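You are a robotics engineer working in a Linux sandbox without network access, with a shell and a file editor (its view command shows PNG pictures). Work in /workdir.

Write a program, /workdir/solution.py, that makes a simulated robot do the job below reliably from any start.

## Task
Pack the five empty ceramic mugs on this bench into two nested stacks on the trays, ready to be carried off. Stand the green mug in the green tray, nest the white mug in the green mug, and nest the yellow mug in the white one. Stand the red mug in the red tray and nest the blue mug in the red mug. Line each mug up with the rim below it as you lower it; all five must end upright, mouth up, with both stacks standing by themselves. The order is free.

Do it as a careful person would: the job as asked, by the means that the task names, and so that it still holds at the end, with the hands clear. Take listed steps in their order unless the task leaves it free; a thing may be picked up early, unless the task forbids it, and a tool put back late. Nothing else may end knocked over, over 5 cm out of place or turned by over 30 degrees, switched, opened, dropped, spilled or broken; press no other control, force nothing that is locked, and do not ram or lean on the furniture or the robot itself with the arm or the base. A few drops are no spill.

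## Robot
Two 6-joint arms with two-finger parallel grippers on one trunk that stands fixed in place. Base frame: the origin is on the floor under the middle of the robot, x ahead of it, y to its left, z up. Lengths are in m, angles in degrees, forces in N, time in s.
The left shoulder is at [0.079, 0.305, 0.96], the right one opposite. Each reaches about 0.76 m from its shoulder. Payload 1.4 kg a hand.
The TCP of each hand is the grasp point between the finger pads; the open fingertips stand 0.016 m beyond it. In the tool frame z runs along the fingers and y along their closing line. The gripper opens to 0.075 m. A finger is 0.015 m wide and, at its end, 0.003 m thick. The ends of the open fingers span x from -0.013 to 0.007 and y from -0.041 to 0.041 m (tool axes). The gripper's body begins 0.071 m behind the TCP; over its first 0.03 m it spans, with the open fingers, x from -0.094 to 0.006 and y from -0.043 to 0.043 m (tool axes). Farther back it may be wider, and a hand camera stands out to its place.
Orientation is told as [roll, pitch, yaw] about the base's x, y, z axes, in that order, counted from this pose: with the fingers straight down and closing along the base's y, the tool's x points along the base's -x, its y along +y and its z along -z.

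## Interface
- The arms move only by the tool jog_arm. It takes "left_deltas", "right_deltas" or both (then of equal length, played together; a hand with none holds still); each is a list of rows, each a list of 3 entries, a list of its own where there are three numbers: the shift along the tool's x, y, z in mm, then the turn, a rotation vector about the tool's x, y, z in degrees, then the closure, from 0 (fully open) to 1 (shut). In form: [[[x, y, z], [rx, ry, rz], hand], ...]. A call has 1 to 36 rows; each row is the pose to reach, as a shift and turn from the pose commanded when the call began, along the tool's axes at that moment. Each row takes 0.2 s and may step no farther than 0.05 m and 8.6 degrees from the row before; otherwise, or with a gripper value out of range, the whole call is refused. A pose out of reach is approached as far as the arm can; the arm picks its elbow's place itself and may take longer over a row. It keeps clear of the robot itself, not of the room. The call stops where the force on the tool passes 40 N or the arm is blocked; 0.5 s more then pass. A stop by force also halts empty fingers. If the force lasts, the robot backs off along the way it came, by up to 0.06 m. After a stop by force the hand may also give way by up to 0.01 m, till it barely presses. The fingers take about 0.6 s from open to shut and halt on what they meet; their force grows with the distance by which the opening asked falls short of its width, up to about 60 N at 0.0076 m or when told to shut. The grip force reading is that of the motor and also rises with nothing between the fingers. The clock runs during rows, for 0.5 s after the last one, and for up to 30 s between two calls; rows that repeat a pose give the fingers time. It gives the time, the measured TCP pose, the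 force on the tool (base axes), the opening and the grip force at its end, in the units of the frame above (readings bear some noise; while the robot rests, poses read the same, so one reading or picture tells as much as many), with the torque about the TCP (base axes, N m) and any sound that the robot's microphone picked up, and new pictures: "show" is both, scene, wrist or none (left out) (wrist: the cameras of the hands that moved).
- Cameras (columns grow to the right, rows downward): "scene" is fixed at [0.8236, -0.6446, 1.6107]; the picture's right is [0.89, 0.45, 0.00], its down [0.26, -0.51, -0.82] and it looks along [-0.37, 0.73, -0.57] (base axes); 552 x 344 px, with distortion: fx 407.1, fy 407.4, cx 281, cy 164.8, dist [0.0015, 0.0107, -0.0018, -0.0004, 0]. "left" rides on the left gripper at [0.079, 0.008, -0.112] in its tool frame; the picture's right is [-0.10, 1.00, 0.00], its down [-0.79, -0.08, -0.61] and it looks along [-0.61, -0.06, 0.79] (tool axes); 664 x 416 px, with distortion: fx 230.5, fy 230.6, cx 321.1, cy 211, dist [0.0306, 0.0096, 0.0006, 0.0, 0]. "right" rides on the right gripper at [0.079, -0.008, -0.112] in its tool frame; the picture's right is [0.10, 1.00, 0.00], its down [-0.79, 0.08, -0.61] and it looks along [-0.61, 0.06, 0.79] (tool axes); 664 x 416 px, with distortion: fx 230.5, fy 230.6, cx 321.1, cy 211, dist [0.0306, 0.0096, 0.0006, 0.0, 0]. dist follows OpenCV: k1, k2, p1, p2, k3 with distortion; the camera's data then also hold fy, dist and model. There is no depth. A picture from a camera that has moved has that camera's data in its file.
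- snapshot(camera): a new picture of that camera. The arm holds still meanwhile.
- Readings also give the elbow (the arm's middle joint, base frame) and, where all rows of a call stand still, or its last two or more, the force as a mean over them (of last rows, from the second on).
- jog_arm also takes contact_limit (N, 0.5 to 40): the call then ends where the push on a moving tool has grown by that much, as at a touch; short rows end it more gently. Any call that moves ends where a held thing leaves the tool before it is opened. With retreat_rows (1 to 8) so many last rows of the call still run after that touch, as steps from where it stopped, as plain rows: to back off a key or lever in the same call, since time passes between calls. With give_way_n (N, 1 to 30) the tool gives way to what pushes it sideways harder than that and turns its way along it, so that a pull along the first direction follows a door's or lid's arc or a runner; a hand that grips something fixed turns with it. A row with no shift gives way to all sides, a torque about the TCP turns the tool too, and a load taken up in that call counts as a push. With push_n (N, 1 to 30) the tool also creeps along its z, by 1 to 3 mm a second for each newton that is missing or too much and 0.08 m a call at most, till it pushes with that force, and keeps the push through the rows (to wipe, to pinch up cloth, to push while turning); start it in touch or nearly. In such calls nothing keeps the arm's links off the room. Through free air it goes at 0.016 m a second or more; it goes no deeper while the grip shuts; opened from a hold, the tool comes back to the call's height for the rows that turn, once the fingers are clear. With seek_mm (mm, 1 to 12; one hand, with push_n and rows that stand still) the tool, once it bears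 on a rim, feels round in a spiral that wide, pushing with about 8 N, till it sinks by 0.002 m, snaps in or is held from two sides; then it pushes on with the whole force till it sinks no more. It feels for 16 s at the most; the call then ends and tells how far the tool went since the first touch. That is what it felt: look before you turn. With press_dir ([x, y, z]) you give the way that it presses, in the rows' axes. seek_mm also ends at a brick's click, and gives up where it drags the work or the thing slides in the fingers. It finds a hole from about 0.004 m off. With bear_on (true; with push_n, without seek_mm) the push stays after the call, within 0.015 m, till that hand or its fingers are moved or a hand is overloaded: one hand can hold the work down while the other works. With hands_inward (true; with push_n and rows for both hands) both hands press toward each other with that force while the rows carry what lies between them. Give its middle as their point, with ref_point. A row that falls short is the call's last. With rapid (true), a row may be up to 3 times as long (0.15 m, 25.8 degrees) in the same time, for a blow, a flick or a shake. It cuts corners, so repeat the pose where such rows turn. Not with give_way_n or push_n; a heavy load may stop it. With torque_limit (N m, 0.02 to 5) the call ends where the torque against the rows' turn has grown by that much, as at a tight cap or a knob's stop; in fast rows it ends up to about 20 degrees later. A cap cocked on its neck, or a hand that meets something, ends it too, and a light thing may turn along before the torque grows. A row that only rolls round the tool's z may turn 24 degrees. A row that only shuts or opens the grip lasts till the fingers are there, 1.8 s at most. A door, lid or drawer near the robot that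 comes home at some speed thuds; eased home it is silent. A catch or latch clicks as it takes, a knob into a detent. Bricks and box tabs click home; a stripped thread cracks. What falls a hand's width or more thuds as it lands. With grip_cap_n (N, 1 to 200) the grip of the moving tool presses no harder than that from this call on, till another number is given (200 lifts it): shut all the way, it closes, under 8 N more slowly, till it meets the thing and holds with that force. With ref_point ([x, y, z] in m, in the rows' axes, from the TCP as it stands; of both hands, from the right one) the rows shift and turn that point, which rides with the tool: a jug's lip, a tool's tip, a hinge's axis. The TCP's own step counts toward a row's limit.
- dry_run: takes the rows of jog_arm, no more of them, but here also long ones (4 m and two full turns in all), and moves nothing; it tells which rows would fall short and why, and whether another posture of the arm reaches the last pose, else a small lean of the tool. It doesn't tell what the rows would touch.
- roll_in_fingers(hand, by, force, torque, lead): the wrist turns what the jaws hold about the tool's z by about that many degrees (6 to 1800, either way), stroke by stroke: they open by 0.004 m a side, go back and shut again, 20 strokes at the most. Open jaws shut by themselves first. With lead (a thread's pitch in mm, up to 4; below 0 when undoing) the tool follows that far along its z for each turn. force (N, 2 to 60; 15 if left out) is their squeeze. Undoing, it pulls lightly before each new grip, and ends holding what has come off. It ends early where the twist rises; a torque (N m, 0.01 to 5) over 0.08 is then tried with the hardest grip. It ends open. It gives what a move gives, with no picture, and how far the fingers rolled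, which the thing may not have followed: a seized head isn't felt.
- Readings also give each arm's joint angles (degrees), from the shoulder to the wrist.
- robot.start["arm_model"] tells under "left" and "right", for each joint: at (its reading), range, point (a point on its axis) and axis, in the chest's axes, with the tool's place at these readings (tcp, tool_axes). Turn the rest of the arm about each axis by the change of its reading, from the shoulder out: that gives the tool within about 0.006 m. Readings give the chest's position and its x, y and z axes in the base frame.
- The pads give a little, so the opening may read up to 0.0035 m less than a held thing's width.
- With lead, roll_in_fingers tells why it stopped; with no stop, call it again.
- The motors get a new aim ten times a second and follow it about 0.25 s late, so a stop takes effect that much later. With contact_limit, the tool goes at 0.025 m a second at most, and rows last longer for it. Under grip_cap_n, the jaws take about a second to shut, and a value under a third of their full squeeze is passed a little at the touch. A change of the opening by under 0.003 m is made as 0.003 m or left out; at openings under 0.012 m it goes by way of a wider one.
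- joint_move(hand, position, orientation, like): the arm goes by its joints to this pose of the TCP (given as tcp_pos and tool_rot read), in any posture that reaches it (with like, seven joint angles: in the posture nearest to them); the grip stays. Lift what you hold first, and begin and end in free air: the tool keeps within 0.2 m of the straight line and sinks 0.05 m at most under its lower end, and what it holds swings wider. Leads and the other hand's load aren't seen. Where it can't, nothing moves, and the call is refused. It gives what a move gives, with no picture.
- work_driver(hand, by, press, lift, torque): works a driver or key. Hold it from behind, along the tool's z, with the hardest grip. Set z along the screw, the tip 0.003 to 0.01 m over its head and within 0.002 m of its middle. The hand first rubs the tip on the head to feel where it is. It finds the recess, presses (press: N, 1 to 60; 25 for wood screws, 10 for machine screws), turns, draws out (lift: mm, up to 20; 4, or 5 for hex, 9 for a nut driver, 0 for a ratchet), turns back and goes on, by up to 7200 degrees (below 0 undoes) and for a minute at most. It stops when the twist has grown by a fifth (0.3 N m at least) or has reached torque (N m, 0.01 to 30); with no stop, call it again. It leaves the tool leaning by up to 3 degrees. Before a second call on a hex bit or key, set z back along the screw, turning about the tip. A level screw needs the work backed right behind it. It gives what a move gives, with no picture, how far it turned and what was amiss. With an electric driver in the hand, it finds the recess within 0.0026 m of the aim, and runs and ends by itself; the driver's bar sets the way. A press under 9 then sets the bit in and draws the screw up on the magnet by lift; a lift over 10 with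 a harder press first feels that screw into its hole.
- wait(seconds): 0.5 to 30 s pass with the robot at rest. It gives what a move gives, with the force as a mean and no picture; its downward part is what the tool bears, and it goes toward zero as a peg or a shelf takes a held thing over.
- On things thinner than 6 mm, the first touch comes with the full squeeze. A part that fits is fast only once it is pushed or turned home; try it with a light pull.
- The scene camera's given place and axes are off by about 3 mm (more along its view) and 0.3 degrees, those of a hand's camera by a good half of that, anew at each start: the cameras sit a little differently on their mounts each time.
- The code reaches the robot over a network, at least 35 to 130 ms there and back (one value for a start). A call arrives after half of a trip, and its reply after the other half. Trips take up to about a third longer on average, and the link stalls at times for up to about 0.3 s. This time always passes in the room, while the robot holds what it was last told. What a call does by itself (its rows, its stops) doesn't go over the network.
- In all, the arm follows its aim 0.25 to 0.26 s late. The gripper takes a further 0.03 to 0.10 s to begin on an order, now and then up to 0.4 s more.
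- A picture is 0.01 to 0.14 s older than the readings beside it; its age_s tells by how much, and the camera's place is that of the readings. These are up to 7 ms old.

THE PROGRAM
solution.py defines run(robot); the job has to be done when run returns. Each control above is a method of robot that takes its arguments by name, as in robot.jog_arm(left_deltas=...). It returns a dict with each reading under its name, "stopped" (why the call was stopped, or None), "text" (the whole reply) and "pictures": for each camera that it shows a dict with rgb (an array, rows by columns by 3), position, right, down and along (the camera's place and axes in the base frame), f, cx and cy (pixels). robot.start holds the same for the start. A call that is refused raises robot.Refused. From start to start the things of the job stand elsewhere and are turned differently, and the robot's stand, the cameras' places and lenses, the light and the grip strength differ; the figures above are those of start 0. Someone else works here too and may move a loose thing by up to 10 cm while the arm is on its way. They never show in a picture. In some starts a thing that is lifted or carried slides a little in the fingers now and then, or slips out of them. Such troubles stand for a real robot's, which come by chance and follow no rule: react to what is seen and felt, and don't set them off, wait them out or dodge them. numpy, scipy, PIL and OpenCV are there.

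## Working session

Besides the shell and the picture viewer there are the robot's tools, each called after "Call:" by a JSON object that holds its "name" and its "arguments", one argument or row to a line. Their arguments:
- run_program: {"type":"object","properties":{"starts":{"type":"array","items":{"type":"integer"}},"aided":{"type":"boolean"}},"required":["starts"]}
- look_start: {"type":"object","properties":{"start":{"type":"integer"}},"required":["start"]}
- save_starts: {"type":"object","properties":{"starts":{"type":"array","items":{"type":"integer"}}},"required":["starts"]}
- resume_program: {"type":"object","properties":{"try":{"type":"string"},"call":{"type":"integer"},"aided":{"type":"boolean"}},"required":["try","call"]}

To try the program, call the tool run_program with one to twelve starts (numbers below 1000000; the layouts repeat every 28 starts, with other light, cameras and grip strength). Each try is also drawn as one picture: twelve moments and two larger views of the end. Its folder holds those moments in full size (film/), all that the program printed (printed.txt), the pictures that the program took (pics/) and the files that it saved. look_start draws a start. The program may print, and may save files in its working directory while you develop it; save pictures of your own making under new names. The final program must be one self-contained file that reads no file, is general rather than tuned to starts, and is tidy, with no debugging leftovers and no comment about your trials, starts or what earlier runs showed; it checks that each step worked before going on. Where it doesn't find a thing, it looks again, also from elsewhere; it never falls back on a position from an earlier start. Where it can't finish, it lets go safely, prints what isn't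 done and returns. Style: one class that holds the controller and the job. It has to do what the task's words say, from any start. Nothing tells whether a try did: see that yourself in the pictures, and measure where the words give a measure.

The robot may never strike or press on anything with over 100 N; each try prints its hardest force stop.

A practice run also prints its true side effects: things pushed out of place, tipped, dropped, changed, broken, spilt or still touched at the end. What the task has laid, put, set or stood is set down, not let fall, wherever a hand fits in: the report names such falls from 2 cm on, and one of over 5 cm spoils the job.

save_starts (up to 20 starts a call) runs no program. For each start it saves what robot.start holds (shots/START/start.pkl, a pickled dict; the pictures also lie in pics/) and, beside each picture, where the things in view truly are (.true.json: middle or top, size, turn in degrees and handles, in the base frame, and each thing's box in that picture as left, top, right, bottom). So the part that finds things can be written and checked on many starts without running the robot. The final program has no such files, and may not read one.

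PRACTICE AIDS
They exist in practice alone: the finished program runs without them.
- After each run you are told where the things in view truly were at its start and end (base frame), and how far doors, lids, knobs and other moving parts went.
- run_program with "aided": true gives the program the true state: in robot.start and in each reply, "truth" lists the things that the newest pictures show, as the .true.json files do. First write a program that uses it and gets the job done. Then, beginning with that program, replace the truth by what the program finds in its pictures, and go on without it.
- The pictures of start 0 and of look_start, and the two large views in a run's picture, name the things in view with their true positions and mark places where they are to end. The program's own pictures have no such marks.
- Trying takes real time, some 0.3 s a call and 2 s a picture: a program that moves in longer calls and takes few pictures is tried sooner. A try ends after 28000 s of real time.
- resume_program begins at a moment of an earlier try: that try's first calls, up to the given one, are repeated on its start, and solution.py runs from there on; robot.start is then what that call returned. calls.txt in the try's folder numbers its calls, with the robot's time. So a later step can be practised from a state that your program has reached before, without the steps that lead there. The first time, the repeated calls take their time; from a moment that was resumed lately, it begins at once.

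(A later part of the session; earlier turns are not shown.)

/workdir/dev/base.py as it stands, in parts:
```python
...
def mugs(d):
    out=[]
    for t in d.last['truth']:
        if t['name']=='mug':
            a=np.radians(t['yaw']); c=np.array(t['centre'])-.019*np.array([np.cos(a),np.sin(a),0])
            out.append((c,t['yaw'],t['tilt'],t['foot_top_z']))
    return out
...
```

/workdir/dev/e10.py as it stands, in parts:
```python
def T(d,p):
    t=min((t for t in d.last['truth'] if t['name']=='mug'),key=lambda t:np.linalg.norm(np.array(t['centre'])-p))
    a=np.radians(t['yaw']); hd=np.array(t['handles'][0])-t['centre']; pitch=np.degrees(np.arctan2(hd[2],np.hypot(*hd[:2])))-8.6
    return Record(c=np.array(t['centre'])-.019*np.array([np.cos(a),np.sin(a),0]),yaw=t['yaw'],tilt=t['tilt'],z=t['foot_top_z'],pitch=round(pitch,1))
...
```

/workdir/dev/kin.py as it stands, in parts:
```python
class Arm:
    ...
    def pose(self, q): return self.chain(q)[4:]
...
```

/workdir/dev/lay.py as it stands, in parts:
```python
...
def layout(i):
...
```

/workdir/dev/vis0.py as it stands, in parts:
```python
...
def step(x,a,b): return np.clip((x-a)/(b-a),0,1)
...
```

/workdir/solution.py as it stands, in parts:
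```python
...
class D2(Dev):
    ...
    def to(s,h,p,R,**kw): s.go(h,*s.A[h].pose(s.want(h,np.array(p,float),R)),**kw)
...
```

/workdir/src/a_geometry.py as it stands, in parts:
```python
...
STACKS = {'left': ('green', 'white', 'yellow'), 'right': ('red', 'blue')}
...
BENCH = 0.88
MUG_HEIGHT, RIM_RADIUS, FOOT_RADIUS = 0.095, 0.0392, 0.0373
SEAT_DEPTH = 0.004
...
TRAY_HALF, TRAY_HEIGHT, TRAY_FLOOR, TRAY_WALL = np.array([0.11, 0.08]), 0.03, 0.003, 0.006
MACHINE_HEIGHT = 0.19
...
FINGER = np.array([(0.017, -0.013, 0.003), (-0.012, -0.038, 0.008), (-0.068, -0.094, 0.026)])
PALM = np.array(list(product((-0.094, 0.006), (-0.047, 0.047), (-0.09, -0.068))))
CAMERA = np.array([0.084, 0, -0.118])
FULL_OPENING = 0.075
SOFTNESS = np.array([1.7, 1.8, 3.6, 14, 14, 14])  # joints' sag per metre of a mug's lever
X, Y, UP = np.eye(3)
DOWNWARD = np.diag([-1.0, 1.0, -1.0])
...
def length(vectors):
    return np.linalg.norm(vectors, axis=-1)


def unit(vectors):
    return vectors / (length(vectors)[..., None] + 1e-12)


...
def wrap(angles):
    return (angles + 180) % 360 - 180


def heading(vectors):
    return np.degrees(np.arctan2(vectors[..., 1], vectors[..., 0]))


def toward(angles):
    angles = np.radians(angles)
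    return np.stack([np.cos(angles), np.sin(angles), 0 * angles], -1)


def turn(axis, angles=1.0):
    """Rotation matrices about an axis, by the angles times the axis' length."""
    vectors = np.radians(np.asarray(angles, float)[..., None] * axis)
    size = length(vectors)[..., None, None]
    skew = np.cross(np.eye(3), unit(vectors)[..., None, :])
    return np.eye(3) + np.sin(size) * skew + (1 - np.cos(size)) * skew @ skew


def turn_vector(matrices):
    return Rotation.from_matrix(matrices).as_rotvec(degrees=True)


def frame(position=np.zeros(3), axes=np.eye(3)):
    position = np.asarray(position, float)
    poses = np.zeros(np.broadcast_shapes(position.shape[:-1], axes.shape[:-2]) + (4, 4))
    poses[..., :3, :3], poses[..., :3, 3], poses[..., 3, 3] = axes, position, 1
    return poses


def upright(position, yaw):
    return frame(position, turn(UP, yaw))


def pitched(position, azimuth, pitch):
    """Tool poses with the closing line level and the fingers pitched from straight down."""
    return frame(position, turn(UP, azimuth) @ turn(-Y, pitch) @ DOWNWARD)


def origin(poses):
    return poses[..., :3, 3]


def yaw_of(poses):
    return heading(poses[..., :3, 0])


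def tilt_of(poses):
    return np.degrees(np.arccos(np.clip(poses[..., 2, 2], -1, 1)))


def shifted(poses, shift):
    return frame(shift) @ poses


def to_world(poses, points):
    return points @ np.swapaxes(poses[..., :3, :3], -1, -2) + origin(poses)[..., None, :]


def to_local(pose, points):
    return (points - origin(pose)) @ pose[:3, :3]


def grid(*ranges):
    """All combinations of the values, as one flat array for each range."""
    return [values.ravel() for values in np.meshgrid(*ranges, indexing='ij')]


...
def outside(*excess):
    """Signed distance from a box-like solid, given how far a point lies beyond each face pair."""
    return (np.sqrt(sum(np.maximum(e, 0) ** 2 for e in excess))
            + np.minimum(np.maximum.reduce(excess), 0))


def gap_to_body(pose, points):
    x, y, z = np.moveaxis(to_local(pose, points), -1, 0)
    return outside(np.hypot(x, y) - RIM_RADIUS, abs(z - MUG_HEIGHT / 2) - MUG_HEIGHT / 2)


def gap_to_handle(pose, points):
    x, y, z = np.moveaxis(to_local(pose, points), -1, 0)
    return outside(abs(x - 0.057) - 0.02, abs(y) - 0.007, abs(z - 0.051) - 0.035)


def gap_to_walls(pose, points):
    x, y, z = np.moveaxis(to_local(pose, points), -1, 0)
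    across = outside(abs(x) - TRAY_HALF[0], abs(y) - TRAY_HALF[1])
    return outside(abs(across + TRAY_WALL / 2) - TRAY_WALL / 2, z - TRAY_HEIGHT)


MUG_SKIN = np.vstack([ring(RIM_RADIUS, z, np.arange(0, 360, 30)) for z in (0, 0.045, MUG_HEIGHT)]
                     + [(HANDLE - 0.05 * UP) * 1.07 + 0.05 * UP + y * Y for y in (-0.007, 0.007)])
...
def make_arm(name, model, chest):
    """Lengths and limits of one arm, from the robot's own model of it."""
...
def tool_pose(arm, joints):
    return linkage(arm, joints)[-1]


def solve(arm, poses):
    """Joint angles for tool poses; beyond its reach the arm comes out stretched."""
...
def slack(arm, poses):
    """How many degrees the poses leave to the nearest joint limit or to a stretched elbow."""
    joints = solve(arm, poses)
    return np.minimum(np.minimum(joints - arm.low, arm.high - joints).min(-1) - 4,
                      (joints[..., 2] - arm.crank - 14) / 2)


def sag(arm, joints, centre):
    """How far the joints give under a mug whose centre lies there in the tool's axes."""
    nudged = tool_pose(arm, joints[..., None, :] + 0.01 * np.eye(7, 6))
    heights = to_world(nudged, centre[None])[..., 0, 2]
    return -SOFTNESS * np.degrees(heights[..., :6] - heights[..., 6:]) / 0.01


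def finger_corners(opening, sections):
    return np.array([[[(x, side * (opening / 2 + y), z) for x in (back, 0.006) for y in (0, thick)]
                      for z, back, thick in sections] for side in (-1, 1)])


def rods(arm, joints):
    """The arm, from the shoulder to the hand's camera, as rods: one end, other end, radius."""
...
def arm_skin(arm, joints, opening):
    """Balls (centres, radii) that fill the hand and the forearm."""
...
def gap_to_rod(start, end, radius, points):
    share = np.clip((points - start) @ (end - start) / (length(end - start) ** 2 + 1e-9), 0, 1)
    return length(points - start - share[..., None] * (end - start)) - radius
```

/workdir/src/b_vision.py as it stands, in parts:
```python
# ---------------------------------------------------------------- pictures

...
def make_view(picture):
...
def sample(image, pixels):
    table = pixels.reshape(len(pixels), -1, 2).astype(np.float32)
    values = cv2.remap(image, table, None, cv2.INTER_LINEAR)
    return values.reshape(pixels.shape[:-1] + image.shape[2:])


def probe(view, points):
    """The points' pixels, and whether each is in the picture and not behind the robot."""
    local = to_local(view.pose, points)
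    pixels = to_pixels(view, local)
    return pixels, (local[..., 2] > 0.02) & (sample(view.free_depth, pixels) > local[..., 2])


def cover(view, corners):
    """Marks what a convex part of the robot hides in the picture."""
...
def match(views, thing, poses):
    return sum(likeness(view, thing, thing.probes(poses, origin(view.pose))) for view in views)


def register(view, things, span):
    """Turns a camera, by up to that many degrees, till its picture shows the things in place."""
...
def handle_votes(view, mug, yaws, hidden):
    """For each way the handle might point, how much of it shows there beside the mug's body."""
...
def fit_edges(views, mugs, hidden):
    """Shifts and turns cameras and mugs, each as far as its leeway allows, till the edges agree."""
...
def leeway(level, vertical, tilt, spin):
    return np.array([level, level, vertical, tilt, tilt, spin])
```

```bash
cd /workdir; cat > src/c_packer.py <<'E'
# ---------------------------------------------------------------- grasps and paths

def handle_grasp(pitch):
    """The tool's pose in a mug's axes when it holds the handle."""
    return pitched([0.069, 0, 0.065], 180, pitch)


def rim_grasp(azimuth, side, pitch):
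    """The tool's pose in a mug's axes when it pinches the wall at the mug's left or right."""
    position = 0.037 * toward(azimuth + 90 * side) - 0.007 * toward(azimuth) + 0.088 * UP
    return pitched(position, azimuth, pitch)


def eased(count):
    return (1 - np.cos(np.pi * np.arange(1, count + 1) / count)) / 2


def distance(start, goal):
    """The way and the angle between poses."""
    trace = (start[..., :3, :3] * goal[..., :3, :3]).sum((-1, -2))
    return length(origin(goal) - origin(start)), np.degrees(np.arccos(np.clip(trace / 2 - 0.5, -1, 1)))


def line(start, goal, step):
    """Poses along a straight line, slow at both ends."""
    way, angle = distance(start, goal)
    shares = eased(2 + int(max(way, angle / 220) / step))
    return frame(origin(start) + shares[:, None] * (origin(goal) - origin(start)),
                 turn(turn_vector(goal[:3, :3] @ start[:3, :3].T), shares) @ start[:3, :3])


def crowding(room):
    """The cost of having only so much room; too little is ruled out."""
    return np.where(room > 0.007, 3e4 * np.maximum(0.028 - room, 0) ** 2, np.inf)


# ---------------------------------------------------------------- the controller and the job

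class MugPacker:
    """Looks, plans and moves both arms till the stacks stand. A step that fails raises a
    RuntimeError; the job then puts down what it holds, looks again and tries anew."""

    def __init__(self, robot):
        self.robot, self.readings = robot, dict(robot.start)
        self.arms, self.mugs, self.trays = {}, {}, {}
        for name, colours in STACKS.items():
            arm = make_arm(name, robot.start['arm_model'][name], robot.start['chest position'])
            arm.bias = np.zeros(6)  # true joint angles less their readings
            arm.opening, arm.load, arm.held, arm.grip = FULL_OPENING, 0.0, None, np.eye(4)
            self.arms[name] = arm
            self.adopt_reading(arm)
            below = self.trays[colours[0]] = Record(colour=colours[0], probes=tray_probes, pose=None)
            for level, colour in enumerate(colours):
                below = self.mugs[colour] = Record(
                    colour=colour, probes=mug_probes, pose=None, arm=arm, below=below, level=level,
                    placed=False, votes=0.0, edges=0.0)
        self.scene_pose = None
        self.front, self.machine, self.spots = 1.0, np.ones(2), None

    # ------------------------------------------------------------ moving

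    def reading(self, arm):
        angles = Rotation.from_euler('xyz', self.readings[arm.name + '_tool_rot'], degrees=True)
        return frame(self.readings[arm.name + '_tcp_pos'], angles.as_matrix() @ DOWNWARD)

    def joints(self, arm):
        return solve(arm, self.reading(arm)) + arm.bias

    def hand(self, arm):
        return tool_pose(arm, self.joints(arm))

    def aim(self, arm):
        return tool_pose(arm, arm.wanted + arm.bias)

    def width(self, arm):
        return self.readings[arm.name + '_gripper_width']

    def droop(self, arm, joints):
        return sag(arm, joints, to_world(arm.grip, np.array([[0.004, 0, MUG_HEIGHT / 2]]))[0])

    def adopt_reading(self, arm):
        """Takes the measured pose as the commanded one, as the robot does after a stop."""
        arm.command, arm.trim = solve(arm, self.reading(arm)), np.zeros(6)
        arm.wanted = arm.command + arm.load * self.droop(arm, arm.command)

    def play(self, arm, joints, load=None):
        """Runs through true joint angles, and makes up for the sag as the load goes to its new value."""
        loads = np.linspace(arm.load, arm.load if load is None else load, len(joints) + 1)[1:, None]
        wanted = joints - arm.bias
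        trims = arm.trim * (loads / arm.load if arm.load else np.ones_like(loads))
        rows = [arm.command]
        for command in wanted - loads * self.droop(arm, wanted) - trims:
            way, angle = distance(tool_pose(arm, rows[-1]), tool_pose(arm, command))
            rows += list(np.linspace(rows[-1], command, 2 + int(max(way / 0.045, angle / 7.8)))[1:])
        arm.wanted, arm.load, arm.trim = wanted[-1], loads[-1, 0], trims[-1]
        for first in range(1, len(rows), 36):
            chunk = np.array(rows[first:first + 36])
            steps = np.linalg.inv(tool_pose(arm, arm.command)) @ tool_pose(arm, chunk)
            deltas = [[(1000 * origin(step)).tolist(), turn_vector(step[:3, :3]).tolist(),
                       1 - arm.opening / FULL_OPENING] for step in steps]
            reply = self.robot.jog_arm(**{arm.name + '_deltas': deltas})
            self.readings.update(reply)
            arm.command = chunk[-1]
            if reply['stopped']:
                if arm.held and self.width(arm) < 0.002:
                    arm.load = 0.0
                self.adopt_reading(arm)
                raise RuntimeError(reply['stopped'])

    def slide(self, arm, goal, step=0.015):
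        self.play(arm, solve(arm, line(self.aim(arm), goal, step)))

    def reach(self, arm, goal):
        """Goes straight to a pose, then makes up what the joints' friction has kept from it."""
        self.slide(arm, goal, 0.012)
        for _ in range(3):
            miss, _ = distance(self.hand(arm), goal)
            if miss > 0.02:
                raise RuntimeError('something holds the hand back')
            if miss < 0.002:
                break
            arm.trim = arm.trim + self.joints(arm) - solve(arm, goal)
            self.play(arm, solve(arm, goal[None]))

    def sink(self, arm, goal):
        """Comes down onto a pose with every joint on the same side of its friction each time, so
        that the miss of one descent tells the correction for the next."""
        joints = solve(arm, goal)
        lead = solve(arm, shifted(goal, 0.022 * UP)) - joints
        lead = np.where(abs(lead) > 0.15, np.sign(lead), [1, 1, 1, 1, -1, 1]) * np.maximum(abs(lead), 1.4)
        self.play(arm, joints + np.array([0.6, 1, 1, 0.8, 0.55, 0.35, 0.2, 0.08, 0, 0])[:, None] * lead)
        miss = self.joints(arm) - joints
        arm.trim = arm.trim + miss
        arm.wanted = arm.wanted + miss

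    def hold_still(self, arm, rows, load=None):
        self.play(arm, np.tile(arm.wanted + arm.bias, (rows, 1)), load)

    def set_fingers(self, arm, opening):
        arm.opening = opening
        self.hold_still(arm, 3)

    def travel(self, arm, goal):
        """Goes to a pose on the best of many paths that rise, draw back, swing and come in."""
        ends = np.array([self.aim(arm), goal])
        arms_way = origin(ends) - arm.base
        angles, radii, heights = heading(arms_way), length(arms_way[:, :2]), origin(ends)[:, 2]
        axes = turn(UP, -angles) @ ends[:, :3, :3]
        twist = turn_vector(axes[1] @ axes[0].T)

        def poses(stations):
            angle, radius, height, share = np.moveaxis(stations, -1, 0)
            position = arm.base * [1, 1, 0] + radius[..., None] * toward(angle) + height[..., None] * UP
            return frame(position, turn(UP, angle) @ turn(twist, share) @ axes[0])

        paths = set()
        for height, radius, rise, early in product(
                BENCH + np.array([0, 0.12, 0.15, 0.18, 0.22, 0.26, 0.31]), (1, 0.5, 0.43, 0.36),
                (0, 1), (0,) if arm.held else (0, 0.5)):
            top, near = np.maximum(heights, height), np.minimum(radii, radius)
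            if rise:
                top = np.maximum(top, heights.max())
            paths.add(((angles[0], radii[0], heights[0], 0),
                       (angles[0], radii[0], heights[0] + rise * (top[0] - heights[0]), 0),
                       (angles[0], near[0], top[0], early), (angles[1], near[1], top[1], 1 - early),
                       (angles[1], radii[1], heights[1] + rise * (top[1] - heights[1]), 1),
                       (angles[1], radii[1], heights[1], 1)))
        paths = np.array(sorted(paths))
        ways, turns = distance(poses(paths[:, :-1]), poses(paths[:, 1:]))
        legs = np.maximum(ways, turns / 220)
        least = min(0.02, self.room(arm, ends).min())
        best = (np.inf, None, None)
        for index in np.argsort(legs.sum(1)):
            if 10 * legs[index].sum() > best[0]:
                break
            marks = np.r_[0, np.cumsum(legs[index] + 1e-9)]
            spots = np.linspace(0, marks[-1], 3 + int(marks[-1] / 0.012))
            track = poses(np.stack([np.interp(spots, marks, row) for row in paths[index].T], 1))
            if slack(arm, track).min() < min(0, slack(arm, ends).min()) - 0.5:
                continue
            room = self.room(arm, track)
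            cost = (10 * marks[-1] + 400 * (least - min(room.min(), least))
                    + 100 * np.maximum(0.035 - room, 0).sum() * 0.1)
            if room.min() > min(least, 0.01) - 0.003 and cost < best[0]:
                best = (cost, paths[index], legs[index])
        if best[1] is None:
            raise RuntimeError('no free path')
        _, path, legs = best
        stations = [path[:1]]
        for start, end, leg in zip(path, path[1:], legs):
            if leg > 1e-4:
                shares = eased(2 + int(leg / (0.018 if arm.held else 0.026)))
                stations.append(start + shares[:, None] * (end - start))
        arm.trim = np.zeros(6)
        self.play(arm, solve(arm, poses(np.vstack(stations))))

    # ------------------------------------------------------------ room

    def gaps(self, points, ignore=()):
        """How far the points are from the furniture, the trays and the mugs."""
        x, y, z = np.moveaxis(points, -1, 0)
        gaps = [outside(self.machine[0] - x, self.machine[1] - y, z - BENCH - MACHINE_HEIGHT)]
        if 'bench' not in ignore:
            gaps += [outside(self.front - x, z - BENCH), outside(x - 0.19, z - 0.9)]
        gaps += [gap_to_walls(tray.pose, points) for tray in self.trays.values()
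                 if tray.pose is not None]
        for mug in self.mugs.values():
            if mug.colour not in ignore and mug.pose is not None:
                gaps += [gap_to_body(mug.pose, points), gap_to_handle(mug.pose, points)]
        return np.minimum.reduce(gaps)

    def mug_room(self, mug, poses):
        """The room round a mug at these poses, leaving out what it would stand on."""
        ignore = ['bench', mug.colour]
        if mug.level and origin(poses)[..., 2].min() > BENCH + MUG_HEIGHT / 2:
            ignore.append(mug.below.colour)
        return self.gaps(to_world(poses, MUG_SKIN), ignore).min(-1)

    def room(self, arm, poses, ignore=()):
        """The room round an arm, and round what it holds, with the tool at these poses."""
        joints = solve(arm, poses)
        centres, radii = arm_skin(arm, joints, arm.opening if arm.held else OPEN)
        ignore = [*ignore, arm.held.colour] if arm.held else ignore
        if arm.held:
            centres = np.concatenate([centres, to_world(poses @ arm.grip, MUG_SKIN)], -2)
            radii = np.r_[radii, np.zeros(len(MUG_SKIN))]
        room = (self.gaps(centres, ignore) - radii).min(-1)
        other, = (a for a in self.arms.values() if a is not arm)
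        for rod in rods(other, self.joints(other)):
            room = np.minimum(room, (gap_to_rod(*rod, centres[..., ::3, :]) - radii[::3]).min(-1) - 0.03)
        camera = to_world(poses, CAMERA[None])[..., 0, :]
        return np.minimum(room, length((camera - arm.base)[..., :2]) - 0.11)

    def effort(self, arm, poses, ignore=(), rise=0.02):
        """The cost of working at these tool poses and a little above; infinite where it can't be."""
        spare = np.minimum(slack(arm, poses), slack(arm, shifted(poses, rise * UP)))
        swing = abs(solve(arm, poses)[..., 4])
        costs = np.where(spare > 0, 0.08 * np.maximum(10 - spare, 0) ** 2 + (swing / 40) ** 2, np.inf)
        able = np.isfinite(costs)
        if able.any():
            costs[able] += crowding(self.room(arm, poses[able], ignore))
        return costs

    def doorways(self, arm, mug, poses, by_handle):
        """For each grasp, the best pose to come from or to draw back to, and its cost."""
        back = -unit(poses[..., :3, 2] * [1, 1, 0])
        ways = [(0.02, 0.045), (0.045, 0.005)] if by_handle else [(0.004, 0.047)]
        doors = np.array([shifted(poses, far * back + high * UP) for far, high in ways])
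        costs = self.effort(arm, doors, [mug.colour], 0)
        best = costs.argmin(0)
        return doors[best, np.arange(len(poses))], costs.min(0)

    def grasp_costs(self, arm, mug, poses, by_handle, rise=0.03):
        costs = self.effort(arm, poses, [mug.colour], rise)
        able = np.isfinite(costs)
        if able.any():
            costs[able] += self.doorways(arm, mug, poses[able], by_handle)[1] / 2
        return costs

    # ------------------------------------------------------------ planning

    def seat(self, mug):
        """Where the foot of a mug belongs in the mug below it."""
        return to_world(mug.below.pose, np.array([[0, 0, MUG_HEIGHT - SEAT_DEPTH]]))[0]

    def tray_spots(self, mug):
        """Spots in the tray, and their costs: near its middle, but within reach for the top mug."""
        x, y = grid(np.arange(-0.056, 0.057, 0.007), np.arange(-0.021, 0.022, 0.007))
        spots = to_world(mug.below.pose, np.stack([x, y, np.full_like(x, TRAY_FLOOR)], 1))
        top = (len(STACKS[mug.arm.name]) - 1) * (MUG_HEIGHT - SEAT_DEPTH) + 0.035
        pitches = np.arange(60, 89.0)
        tops = upright(spots + top * UP, heading(mug.arm.base - spots))[:, None] @ handle_grasp(pitches)
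        needed = np.where(slack(mug.arm, tops) > 4, pitches, 150).min(1)
        return spots, 100 * np.hypot(x, y) + 0.6 * (needed - 60)

    def plan_placing(self, mug, grasps):
        """For each grasp, the best pose of the mug in its place, and the cost."""
        arm = mug.arm
        spots, costs = (self.seat(mug)[None], np.zeros(1)) if mug.level else self.tray_spots(mug)
        index, swerve = grid(np.arange(len(spots)), np.arange(-48, 49, 6))
        targets = upright(spots[index], heading(arm.base - spots[index]) + swerve)
        costs = costs[index] + crowding(self.mug_room(mug, targets) + 0.002) / 3
        results = []
        for grasp in grasps:
            rough = np.where(slack(arm, shifted(targets @ grasp, 0.035 * UP)) > 0, costs, np.inf)
            few = np.argsort(rough + (swerve[index * 0 + np.arange(len(index))] / 40) ** 2)[:60]
            few = np.union1d(few, np.argsort(rough)[:60])
            totals = rough[few] + self.placing_costs(mug, targets[few] @ grasp)
            results.append((targets[few[totals.argmin()]], totals.min()))
        return [np.array(column) for column in zip(*results)]

    def placing_costs(self, mug, poses):
        held, mug.arm.held = mug.arm.held, None
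        costs = self.grasp_costs(mug.arm, mug, poses, True, 0.035)
        mug.arm.held = held
        return costs

    def plan_turn(self, arm, mug, grasps, later):
        """A rim grasp, and a pose on the bench at which the mug offers its handle to its own arm."""
        spots = np.vstack([origin(mug.pose) * [1, 1, 0] + BENCH * UP,
                           self.spots[length(self.spots - origin(mug.pose)) < 0.3]])
        index, swerve = grid(np.arange(len(spots)), np.arange(-180, 180, 15))
        goals = upright(spots[index], heading(mug.arm.base - spots[index]) + swerve)
        costs = crowding(self.mug_room(mug, goals) - 0.005) + 15 * length(spots[index] - spots[0])
        for tray in self.trays.values():
            costs[(abs(to_local(tray.pose, spots[index])[:, :2]) < TRAY_HALF).all(1)] = np.inf
        afterwards = 60 + abs(swerve) / 4 + 60 * length(spots[index] - mug.arm.base)
        offered = np.isfinite(costs) & (abs(swerve) <= 60)
        for choice in np.argsort(later)[:2]:
            direct = self.grasp_costs(mug.arm, mug, goals[offered] @ grasps[choice], True)
            afterwards[offered] = np.minimum(afterwards[offered], direct + later[choice] - later.min())
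        costs = costs + afterwards
        goals, costs = goals[np.isfinite(costs)], costs[np.isfinite(costs)]

        azimuth, side, pitch = grid(np.arange(-180, 180, 10), (-1, 1), np.arange(15, 56, 10))
        beside_handle = abs(wrap(azimuth + 90 * side)) >= 40
        pinches = rim_grasp(azimuth, side, pitch)[beside_handle]
        picking = (self.grasp_costs(arm, mug, mug.pose @ pinches, False)
                   + ((pitch[beside_handle] - 28) / 15) ** 2)
        pinches, picking = pinches[np.isfinite(picking)], picking[np.isfinite(picking)]
        if not len(pinches) or not len(goals):
            return None
        poses = goals[:, None] @ pinches
        totals = np.where(slack(arm, poses) > 2, costs[:, None] + picking, np.inf)
        totals += (solve(arm, poses)[..., 4] / 40) ** 2
        goal, pinch = np.unravel_index(np.argsort(totals, None)[:400], totals.shape)
        totals = totals[goal, pinch] + self.grasp_costs(arm, mug, poses[goal, pinch], False)
        best = totals.argmin()
        if np.isfinite(totals[best]):
            return Record(arm=arm, grasp=pinches[pinch[best]], goal=goals[goal[best]], cost=totals[best])
        return None

E
sed -i 's/^FULL_OPENING = 0.075/FULL_OPENING, OPEN = 0.075, 0.042/' src/a_geometry.py
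cat > dev/sim.py <<'E'
import sys,time,pickle
sys.path.insert(0,'/workdir/dev'); from lay import layout
exec(open('src/a_geometry.py').read()+open('src/b_vision.py').read()+open('src/c_packer.py').read())
np.set_printoptions(precision=3,suppress=True)
class R: pass
def setup(i):
    r=R(); r.start=pickle.load(open(f'shots/{i}/start.pkl','rb')); P=MugPacker(r); L=layout(i)
    for (c,y),k in zip(L['mugs'],['white','green','yellow','red','blue']): P.mugs[k].pose=upright(c,y)
    for k in P.trays: P.trays[k].pose=upright([*L[k][0][:2],BENCH],L[k][1])
    P.front=L['drawer'][0]-.17; P.machine=L['drawer'][:2]+[.08,.47]
    C=np.array([c for c,y in L['mugs']]); x,y=grid(C[:,0].min()+np.array([.01,.045,.08,.12,.16]),np.arange(C[:,1].min(),C[:,1].max()+.01,.04)); P.spots=np.stack([x,y,0*x+BENCH],1)
    def play(arm,joints,load=None):
        arm.wanted=joints[-1]; T=tool_pose(arm,joints[-1]); P.rows+=len(joints)
        P.readings[arm.name+'_tcp_pos']=origin(T); P.readings[arm.name+'_tool_rot']=Rotation.from_matrix(T[:3,:3]@DOWNWARD).as_euler('xyz',degrees=True)
        P.top=max(P.top,origin(tool_pose(arm,joints))[:,2].max())
    P.play=play; P.rows=0; P.top=0
    for a in P.arms.values(): play(a,solve(a,rest(a)[None]))
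    return P
def rest(a): return pitched([.36,a.base[1],1.13],0,32)
def go(P,a,T,tag):
    try: P.travel(a,T)
    except RuntimeError as e: print('   !!',tag,e,P.room(a,np.array([P.aim(a),T])),slack(a,np.array([P.aim(a),T]))); P.play(a,solve(a,T[None]))
def carry(P,a,m,grasp,goal,byh,up):
    go(P,a,P.doorways(a,m,(m.pose@grasp)[None],byh)[0][0],'pick'); a.held=m; a.grip=np.linalg.inv(grasp); a.opening=0.013
    P.play(a,solve(a,shifted(m.pose@grasp,.025*UP)[None])); P.top=0; go(P,a,shifted(goal@grasp,up*UP),'carry'); m.pose=goal; a.held=None; top=P.top
    P.play(a,solve(a,P.doorways(a,m,(m.pose@grasp)[None],byh)[0])); return top-origin(grasp)[2]-BENCH
if __name__=='__main__':
  for i in map(int,sys.argv[1:]):
    P=setup(i); t=time.time(); out=''
    for name in('right','left'):
        a=P.arms[name]
        for c in STACKS[name]:
            m=P.mugs[c]
            for k in range(4):
                pitches=np.arange(45,86,5); G=handle_grasp(pitches); T,later=P.plan_placing(m,G); later=later+((pitches-57)/8)**2
                if not np.isfinite(later).any(): out+=f' {c}:NOPLACE'; m.pose=upright(P.seat(m) if m.level else origin(m.below.pose),180); break
                tot=later+P.grasp_costs(a,m,m.pose@G,True); b=tot.argmin()
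                if tot[b]<later.min()+22:
                    h=carry(P,a,m,G[b],T[b],True,.03 if m.level else .045); out+=f' {c[0].upper()}:p{pitches[b]} c{tot[b]:.0f} h{h*100:.0f}'+('' if m.level else f' o{length(origin(T[b])-origin(m.below.pose))*100:.1f}')+';'; break
                pl=P.plan_turn(a,m,G,later)
                if pl is None: out+=f' {c}:NOTURN'; m.pose=T[later.argmin()]; break
                d=length(origin(pl.goal)-origin(m.pose)); dy=wrap(yaw_of(pl.goal)-yaw_of(m.pose)); h=carry(P,a,m,pl.grasp,pl.goal,False,.025); out+=f' [{c[0]} p{180-tilt_of(pl.grasp):.0f} c{pl.cost:.0f} d{d*100:.0f} y{dy:.0f} h{h*100:.0f}]'
        go(P,a,rest(a),'rest')
    print(i,out,f'{time.time()-t:.0f}s',P.rows,flush=True)
E
(python3 dev/sim.py $(seq 0 13) > /tmp/s1 2>&1 & python3 dev/sim.py $(seq 14 27) > /tmp/s2 2>&1; wait); cat /tmp/s1 /tmp/s2
```

```text
0  [r p25 c5 d3 y98 h6] R:p60 c12 h8 o3.1; [b p55 c11 d12 y95 h6] B:p70 c3 h12; [g p25 c5 d0 y120 h6] G:p55 c3 h8 o0.3; [w p25 c1 d0 y79 h6] W:p55 c0 h12; Y:p65 c1 h21; 9s 493
1  [r p25 c4 d0 y-114 h6] R:p55 c3 h8 o0.3; [b p45 c6 d5 y-53 h6] B:p55 c1 h15; [g p25 c1 d0 y71 h6] G:p55 c0 h8 o0.3; [w p25 c4 d0 y-83 h6] W:p55 c3 h12; [y p35 c6 d6 y88 h6] Y:p60 c3 h21; 11s 545
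2  [r p25 c1 d0 y67 h6] R:p55 c0 h8 o0.3; B:p60 c0 h12; [g p45 c7 d0 y-95 h6] G:p65 c23 h8 o2.5; [w p55 c16 d5 y-120 h6] W:p75 c10 h15; Y:p85 c18 h21; 7s 433
3  [r p25 c1 d1 y-59 h6] R:p55 c0 h8 o0.3; [b p25 c1 d0 y80 h6] B:p60 c1 h12; [g p25 c3 d3 y117 h6] G:p55 c6 h8 o0.3; [w p25 c2 d4 y-103 h6] W:p55 c1 h12; [y p25 c3 d4 y119 h6] Y:p65 c2 h21; 10s 537
4  R:p60 c4 h8 o1.6; [b p25 c1 d0 y69 h6] B:p65 c1 h12; [g p35 c4 d0 y122 h6] G:p55 c5 h8 o1.6; [w p25 c6 d0 y-119 h6] W:p55 c3 h12; [y p45 c9 d5 y70 h6] Y:p65 c7 h21; 8s 516
5  R:p45 c7 h5 o0.3; B:p65 c12 h15; [g p35 c4 d4 y-92 h6] G:p55 c7 h8 o0.3; [w p35 c4 d0 y-76 h6] W:p55 c3 h12; [y p35 c5 d2 y-100 h6] Y:p70 c5 h21; 6s 446
6  R:p55 c3 h8 o0.8; [b p35 c7 d8 y114 h6] B:p55 c3 h12; G:p55 c1 h8 o0.3; [w p25 c2 d0 y-80 h6] W:p55 c1 h15; Y:p55 c2 h24; 5s 378
7  R:p55 c2 h8 o0.3; [b p45 c9 d11 y89 h6] B:p55 c3 h12; [g p25 c1 d0 y80 h6] G:p55 c1 h8 o0.3; [w p35 c3 d6 y-83 h6] W:p55 c0 h15; [y p35 c6 d0 y-105 h6] Y:p65 c4 h24; 5s 488
8  [r p25 c4 d0 y89 h6] R:p55 c3 h8 o0.3; [b p35 c1 d0 y70 h6] B:p60 c0 h12; [g p25 c1 d0 y79 h6] G:p55 c0 h8 o0.3; [w p35 c8 d13 y113 h6] W:p55 c3 h12; Y:p60 c3 h21; 7s 494
9  R:p55 c3 h8 o0.3; B:p65 c5 h12; G:p55 c4 h8 o0.3; W:p55 c0 h12; [y p25 c2 d1 y-115 h6] Y:p65 c1 h21; 4s 330
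10  [r p25 c2 d0 y-108 h6] R:p55 c1 h8 o0.3; B:p55 c2 h15; [g p25 c2 d3 y-109 h6] G:p55 c1 h8 o0.3; W:p55 c1 h12; Y:p65 c2 h21; 5s 361
11  [r p25 c1 d0 y-82 h6] R:p55 c0 h8 o0.3; [b p35 c6 d7 y77 h6] B:p55 c3 h12; G:p45 c16 h8 o0.3; [w p25 c2 d0 y104 h6] W:p55 c1 h15; [y p55 c12 d4 y84 h6] Y:p60 c5 h24; 6s 494
12  [r p45 c8 d5 y76 h6] R:p65 c19 h5 o3.6; [b p35 c2 d0 y-103 h6] B:p75 c5 h12; [g p35 c4 d19 y102 h6] G:p55 c1 h8 o0.3; [w p55 c5 d0 y-46 h3] W:p55 c0 h15; Y:p65 c2 h24; 5s 457
13  [r p25 c1 d1 y-68 h6] R:p55 c1 h8 o0.3; [b p45 c10 d13 y75 h3] B:p55 c3 h12; [g p25 c2 d5 y88 h6] G:p55 c2 h8 o0.3; W:p55 c2 h15; [y p35 c6 d6 y118 h6] Y:p65 c3 h21; 6s 474
14  R:p45 c8 h5 o0.3; [b p35 c3 d0 y-101 h6] B:p55 c0 h12; G:p55 c10 h8 o1.6; W:p60 c0 h12; [y p45 c15 d29 y140 h6] Y:p75 c10 h21; 7s 396
15  [r p25 c1 d0 y-80 h6] R:p55 c2 h8 o0.8; [b p25 c4 d0 y-109 h6] B:p55 c3 h12; [g p25 c1 d0 y80 h6] G:p55 c4 h8 o0.3; [w p35 c5 d2 y98 h6] W:p55 c3 h12; [y p25 c4 d0 y117 h6] Y:p65 c3 h21; 12s 556
16  R:p50 c3 h5 o0.3; B:p55 c0 h12; [g p25 c2 d2 y-78 h6] G:p55 c4 h8 o0.3; [w p25 c1 d0 y-78 h6] W:p55 c0 h12; [y p35 c3 d2 y-102 h6] Y:p65 c2 h21; 9s 387
17  [r p35 c1 d0 y-65 h6] R:p65 c15 h8 o1.0; [b p35 c2 d7 y10 h3] B:p75 c6 h12; [g p25 c1 d0 y95 h6] G:p55 c3 h8 o0.8; W:p55 c2 h15; [y p25 c1 d0 y-87 h6] Y:p65 c1 h21; 9s 439
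18  [r p25 c1 d0 y-103 h6] R:p55 c0 h8 o0.3; [b p25 c3 d2 y-93 h6] B:p55 c1 h12; G:p55 c3 h8 o0.3; W:p55 c2 h15; Y:p55 c1 h24; 6s 365
19  [r p25 c2 d0 y102 h6] R:p55 c0 h8 o0.3; B:p55 c2 h15; [g p25 c1 d0 y-105 h6] G:p55 c0 h8 o0.3; W:p55 c0 h12; [y p25 c1 d0 y-68 h6] Y:p60 c0 h24; 8s 395
20  [r p25 c1 d0 y-82 h6] R:p55 c0 h8 o0.3; [b p35 c2 d0 y75 h6] B:p55 c0 h12; G:p55 c1 h8 o0.3; W:p55 c3 h12; [y p45 c10 d17 y118 h6] Y:p65 c3 h21; 5s 407
21  R:p55 c3 h8 o0.3; [b p35 c5 d0 y109 h6] B:p60 c3 h15; [g p25 c1 d0 y-93 h6] G:p55 c2 h8 o0.3; [w p35 c4 d5 y72 h6] W:p55 c0 h12; [y p35 c5 d4 y95 h6] Y:p55 c2 h21; 6s 489
22  [r p35 c2 d0 y81 h6] R:p55 c1 h8 o0.3; [b p55 c11 d8 y-85 h6] B:p55 c3 h12; G:p45 c15 h5 o0.3; W:p55 c3 h12; [y p35 c8 d11 y130 h6] Y:p70 c7 h21; 5s 460
23  R:p55 c1 h8 o0.3; [b p25 c5 d0 y101 h6] B:p60 c3 h12; [g p35 c7 d0 y-111 h3] G:p55 c14 h8 o0.3; [w p25 c7 d0 y111 h6] W:p65 c6 h12; [y p35 c6 d11 y-85 h6] Y:p75 c8 h21; 5s 510
24  [r p25 c1 d0 y-79 h6] R:p55 c0 h8 o0.3; [b p25 c1 d0 y72 h6] B:p55 c0 h12; G:p55 c3 h8 o0.3; [w p25 c1 d0 y-74 h6] W:p55 c0 h12; Y:p60 c3 h21; 6s 412
25  [r p25 c2 d0 y110 h6] R:p55 c2 h8 o0.3; [b p35 c7 d11 y-107 h6] B:p55 c3 h12; G:p55 c1 h8 o0.3; [w p45 c4 d4 y62 h6] W:p55 c0 h12; [y p35 c5 d4 y99 h6] Y:p55 c2 h21; 6s 480
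26  [r p25 c1 d0 y89 h6] R:p55 c0 h8 o0.3; [b p45 c10 d14 y97 h6] B:p55 c3 h12; G:p55 c3 h8 o0.3; [w p35 c6 d2 y107 h6] W:p55 c3 h12; Y:p60 c4 h21; 5s 431
27  [r p25 c1 d0 y-93 h6] R:p55 c0 h8 o0.3; [b p35 c3 d5 y58 h6] B:p55 c1 h15; G:p55 c7 h8 o1.6; [w p25 c5 d0 y88 h6] W:p60 c3 h12; [y p35 c7 d2 y-82 h6] Y:p70 c7 h21; 5s 478
```

```bash
cd /workdir; cat > src/d_look.py <<'E'
    # ------------------------------------------------------------ looking

    def view(self, camera):
        """A new picture, with the camera where it is believed to be and the robot masked out."""
        view = make_view(self.robot.snapshot(camera=camera)['pictures'][camera])
        view.arm = self.arms.get(camera)
        if view.arm:
            view.mount = np.linalg.inv(self.reading(view.arm)) @ view.pose
            view.pose = self.hand(view.arm) @ view.mount
            view.leeway = leeway(0.008, 0.008, 1.5, 1.5)
        elif self.scene_pose is None:
            view.leeway = leeway(0.003, 0.003, 0.3, 0.3)
        else:
            view.pose, view.leeway = self.scene_pose, leeway(1e-5, 1e-5, 1e-3, 1e-3)
        ball = unit(np.array([way for way in product((-1, 0, 1), repeat=3) if any(way)], float))
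        for arm in self.arms.values():
            hand = self.hand(arm)
            for finger in finger_corners(self.width(arm), FINGER):
                cover(view, to_world(hand, finger[:2].reshape(-1, 3)))
                cover(view, to_world(hand, finger[1:].reshape(-1, 3)))
            cover(view, to_world(hand, PALM))
            for start, end, radius in rods(arm, self.joints(arm)) if arm is not view.arm else ():
                cover(view, np.vstack([start + radius * ball, end + radius * ball]))
        return view

    def hidden(self, view, points, mug):
        """Which of a mug's points the other things hide from a camera."""
        sight = (origin(view.pose) - points)[..., None, :]
        ways = np.minimum(np.geomspace(0.001, 0.5, 28), length(sight))[..., None]
        return self.gaps(points[..., None, :] + ways * unit(sight), [mug.colour]).min(-1) < -0.001

    def standing(self):
        held = [arm.held for arm in self.arms.values()]
        return [mug for mug in self.mugs.values()
                if mug.pose is not None and not any(mug is other for other in held)]

    def best_pose(self, views, thing, centre, spans, steps):
        """The upright pose within these spans (x, y, yaw) that the pictures show best, and how well."""
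        x, y, yaw = grid(*(np.arange(-(span // step), span // step + 1) * step
                           for span, step in zip(spans, steps)))
        poses = upright(origin(centre) + np.stack([x, y, 0 * x], 1), yaw_of(centre) + yaw)
        scores = np.concatenate([match(views, thing, poses[first:first + 4000])
                                 for first in range(0, len(poses), 4000)])
        near = scores > scores.max() - 0.04
        near &= distance(poses[scores.argmax()], poses)[0] < 0.02
        near &= abs(yaw - yaw[scores.argmax()]) < 10
        return upright(origin(poses[near]).mean(0), yaw_of(centre) + yaw[near].mean()), scores.max()

    def search(self, views, thing):
        """Seeks a thing all over the bench; a thing that is not found gets no pose."""
        middle = frame([0.6, 0, BENCH])
        if thing.probes is tray_probes:
            middle, _ = self.best_pose(self.blurred(views, thing, 0.008), thing, middle,
                                       (0.3, 0.6, 90), (0.015, 0.015, 12))
            pose, score = self.refine_tray(views, thing, middle)
        else:
            pose, score = self.best_pose(views, thing, middle, (0.3, 0.8, 0), (0.008, 0.008, 1))
            thing.votes = 0.0
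        thing.pose, thing.score = pose if score > 0.4 else None, score

    def blurred(self, views, thing, blur):
        return views

    def refine_tray(self, views, tray, pose):
        pose, _ = self.best_pose(views, tray, pose, (0.016, 0.016, 10), (0.004, 0.004, 2.5))
        return self.best_pose(views, tray, pose, (0.003, 0.003, 2), (0.0015, 0.0015, 1))

    def follow(self, views, thing):
        """Notices when a thing has been moved, and finds where to."""
        tray = thing.probes is tray_probes
        now = match(views, thing, thing.pose[None])[0]
        pose, score = self.best_pose(views, thing, thing.pose, (0.13, 0.13, 24 * tray),
                                     (0.01, 0.01, 8) if tray else (0.006, 0.006, 1))
        if tray:
            pose, score = self.refine_tray(views, thing, pose)
        way, _ = distance(pose, thing.pose)
        if way > 0.008 and score > max(0.55, now + 0.4):
            thing.pose, thing.votes, thing.placed = pose, 0.0, False
        elif tray and way < 0.008 and score > 0.9:
            thing.pose = pose

    def follow_tilt(self, views, mug, pivot):
        """Notices when a mug has tipped about a point, or slid from it."""
        nod, lean, sink, out = grid(np.arange(-48, 25, 6), (-14, -7, 0, 7, 14),
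                                    np.arange(-0.024, 0.007, 0.006), (-0.012, -0.006, 0, 0.006))
        axes, zero = turn(UP, yaw_of(mug.pose)), 0 * nod
        changes = frame(pivot + np.stack([out, zero, sink], 1) @ axes.T,
                        turn(np.stack([lean, nod, zero], 1) @ axes.T))
        poses = changes @ frame(-pivot) @ mug.pose
        oddness = np.hypot(nod, lean) / 150 + 8 * np.hypot(sink, out) + 0.06 * (np.hypot(nod, lean) > 0)
        mug.pose = poses[(match(views, mug, poses) - oddness).argmax()]

    def find_handle(self, views, mug):
        yaws = np.arange(-180, 180, 3.0)
        mug.votes = 0.6 * mug.votes + sum(handle_votes(view, mug, yaws, self.hidden) for view in views)
        smooth = sum(np.roll(mug.votes, k) * (4 - abs(k)) for k in range(-3, 4))
        mug.pose = upright(origin(mug.pose), yaws[smooth.argmax()])

    def expect_handle(self, mug):
        """Starts the handle's votes anew from the way the hand has left it."""
        mug.votes = 0.5 * np.exp(-0.5 * (wrap(np.arange(-180, 180, 3.0) - yaw_of(mug.pose)) / 20) ** 2)

    def calibrate(self, view):
        """Takes the place of a hand's camera, as its picture tells it, for the arm's true posture."""
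        arm, seen = view.arm, view.pose @ np.linalg.inv(view.mount)
        for _ in range(2):
            poses = tool_pose(arm, self.joints(arm) + 0.01 * np.eye(7, 6))
            misses = np.hstack([1000 * (origin(seen) - origin(poses)),
                                4 * turn_vector(seen[:3, :3] @ np.swapaxes(poses[:, :3, :3], 1, 2))])
            slopes = (misses[6] - misses[:6]).T / 0.01
            arm.bias = arm.bias + np.linalg.solve(slopes.T @ slopes + 0.5 * np.eye(6),
                                                  slopes.T @ misses[6] - 0.1 * arm.bias)

    def fit(self, views, mugs, freedom):
        for mug in mugs:
            mug.leeway = (leeway(freedom, 1e-5, 1e-3, 1e-3) if not mug.placed else
                          leeway(0.001, 1e-4, 0.2 if mug.level else 1e-3, 1e-3))
        fit_edges(views, mugs, self.hidden)

    def look(self, arm, loose=None):
        """Brings all that is known up to date. A held mug, or one just let go, may have tipped."""
        scene, wrist = views = [self.view('scene'), self.view(arm.name)]
        mugs = [mug for mug in self.standing() if mug is not loose]
        if arm.held:
            arm.held.pose = self.hand(arm) @ arm.grip
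        register(wrist, mugs + list(self.trays.values()), 3)
        for mug in mugs:
            self.follow(views, mug)
        self.fit(views, mugs, 0.004)
        self.calibrate(wrist)
        for tray in self.trays.values():
            self.follow(views, tray)
        for mug in mugs:
            if not mug.placed:
                self.find_handle(views, mug)
        loose = arm.held or loose
        if loose:
            seen_hand = wrist.pose @ np.linalg.inv(wrist.mount)
            if arm.held:
                loose.pose = seen_hand @ arm.grip
            self.follow_tilt(views, loose, origin(seen_hand if arm.held else loose.pose))
            wrist.leeway, loose.leeway = scene.leeway, leeway(0.004, 0.003, 3, 1e-3)
            fit_edges(views, [loose], self.hidden)
            if arm.held:
                arm.grip = np.linalg.inv(self.hand(arm)) @ loose.pose
        return views

    def map_bench(self, views):
        """Finds the bench's front edge, and the corner of the machine that stands at its back left."""
        xs, ys = np.arange(0.25, 0.9, 0.01), np.arange(-0.5, 0.8, 0.01)
        x, y = grid(xs, ys)
        cells = np.stack([x, y, np.full_like(x, BENCH + 0.002)], 1).reshape(len(xs), len(ys), 3)
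        nothing, wood, seen = Record(colour='bench'), 0, False
        for view in views:
            pixels, shows = probe(view, cells)
            shows &= ~self.hidden(view, cells, nothing)
            for tray in self.trays.values():
                shows &= (abs(to_local(tray.pose, cells)[..., :2]) > TRAY_HALF + 0.01).any(-1)
            wood, seen = np.maximum(wood, sample(view.maps['wood'], pixels) * shows), seen | shows
        bare = (2 * wood - 1) * seen
        feet = np.array([origin(mug.pose) for mug in self.standing()])
        between = (ys > feet[:, 1].min()) & (ys < feet[:, 1].max())
        self.front = min(xs[np.cumsum(bare[:, between].sum(1)).argmin()], feet[:, 0].min() - 0.03)
        behind = bare * (xs > self.front + 0.05)[:, None] * (ys > origin(self.trays['green'].pose)[1])
        corners = behind[::-1, ::-1].cumsum(0).cumsum(1)[::-1, ::-1]
        row, column = np.unravel_index((corners - 1e-3 * (xs[:, None] + ys)).argmin(), corners.shape)
        self.machine = np.array([xs[row], ys[column]])
        x, y = grid(feet[:, 0].min() + np.array([0.01, 0.045, 0.08, 0.12, 0.16]),
                    np.arange(feet[:, 1].min(), feet[:, 1].max() + 0.01, 0.04))
        self.spots = np.stack([x, y, np.full_like(x, BENCH)], 1)

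    def outlook(self, arm, azimuth=0):
        """A pose above the bench's front from which the hand's camera overlooks it."""
        return pitched(arm.base * [1, 1, 0] + 0.29 * toward(azimuth) + (BENCH + 0.25) * UP, azimuth, 32)

    def survey(self):
        """Raises both hands, finds all things and measures how the cameras truly stand."""
        for arm in self.arms.values():
            arm.opening = OPEN
            self.slide(arm, shifted(self.aim(arm), max(0, BENCH + 0.11 - origin(self.aim(arm))[2]) * UP), 0.03)
        things = [*self.trays.values(), *self.mugs.values()]
        for swerve in (0, 25, -25):
            for arm in self.arms.values():
                self.slide(arm, self.outlook(arm, swerve * np.sign(arm.base[1])), 0.026)
            scene, *wrists = views = [self.view(camera) for camera in ('scene', *self.arms)]
            for thing in things:
                self.search([scene], thing)
            for view in wrists:
                register(view, [thing for thing in things if thing.pose is not None], 7)
                view.leeway = leeway(0.012, 0.012, 3, 3)
            for _ in range(2):
                for thing in things:
                    self.search(views, thing)
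                if len(self.standing()) < 2:
                    break
                self.fit(views, self.standing(), 0.02)
            if all(thing.pose is not None for thing in things):
                break
        else:
            missing = [thing.colour for thing in things if thing.pose is None]
            raise RuntimeError('a mug or tray is not to be seen: ' + ', '.join(missing))
        self.scene_pose = scene.pose
        for view in wrists:
            self.calibrate(view)
        self.map_bench(wrists)
        for mug in self.mugs.values():
            self.find_handle(views, mug)

E
cat > dev/hook_survey.py <<'E'

def run(robot):
    import pickle
    P=MugPacker(robot); pics={}
    for arm in P.arms.values():
        arm.opening = OPEN
        P.slide(arm, shifted(P.aim(arm), max(0, BENCH + 0.11 - origin(P.aim(arm))[2]) * UP), 0.03)
    for arm in P.arms.values(): P.slide(arm,P.outlook(arm),0.026)
    reps={c:robot.snapshot(camera=c) for c in('scene','left','right')}
    pickle.dump(dict(start={k:v for k,v in robot.start.items() if k!='pictures'},readings={k:v for k,v in P.readings.items() if k!='pictures'},reps=reps),open('survey.pkl','wb'))
E
cat src/a_geometry.py src/b_vision.py src/c_packer.py src/d_look.py dev/hook_survey.py > solution.py
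```

```text
(no output)
```

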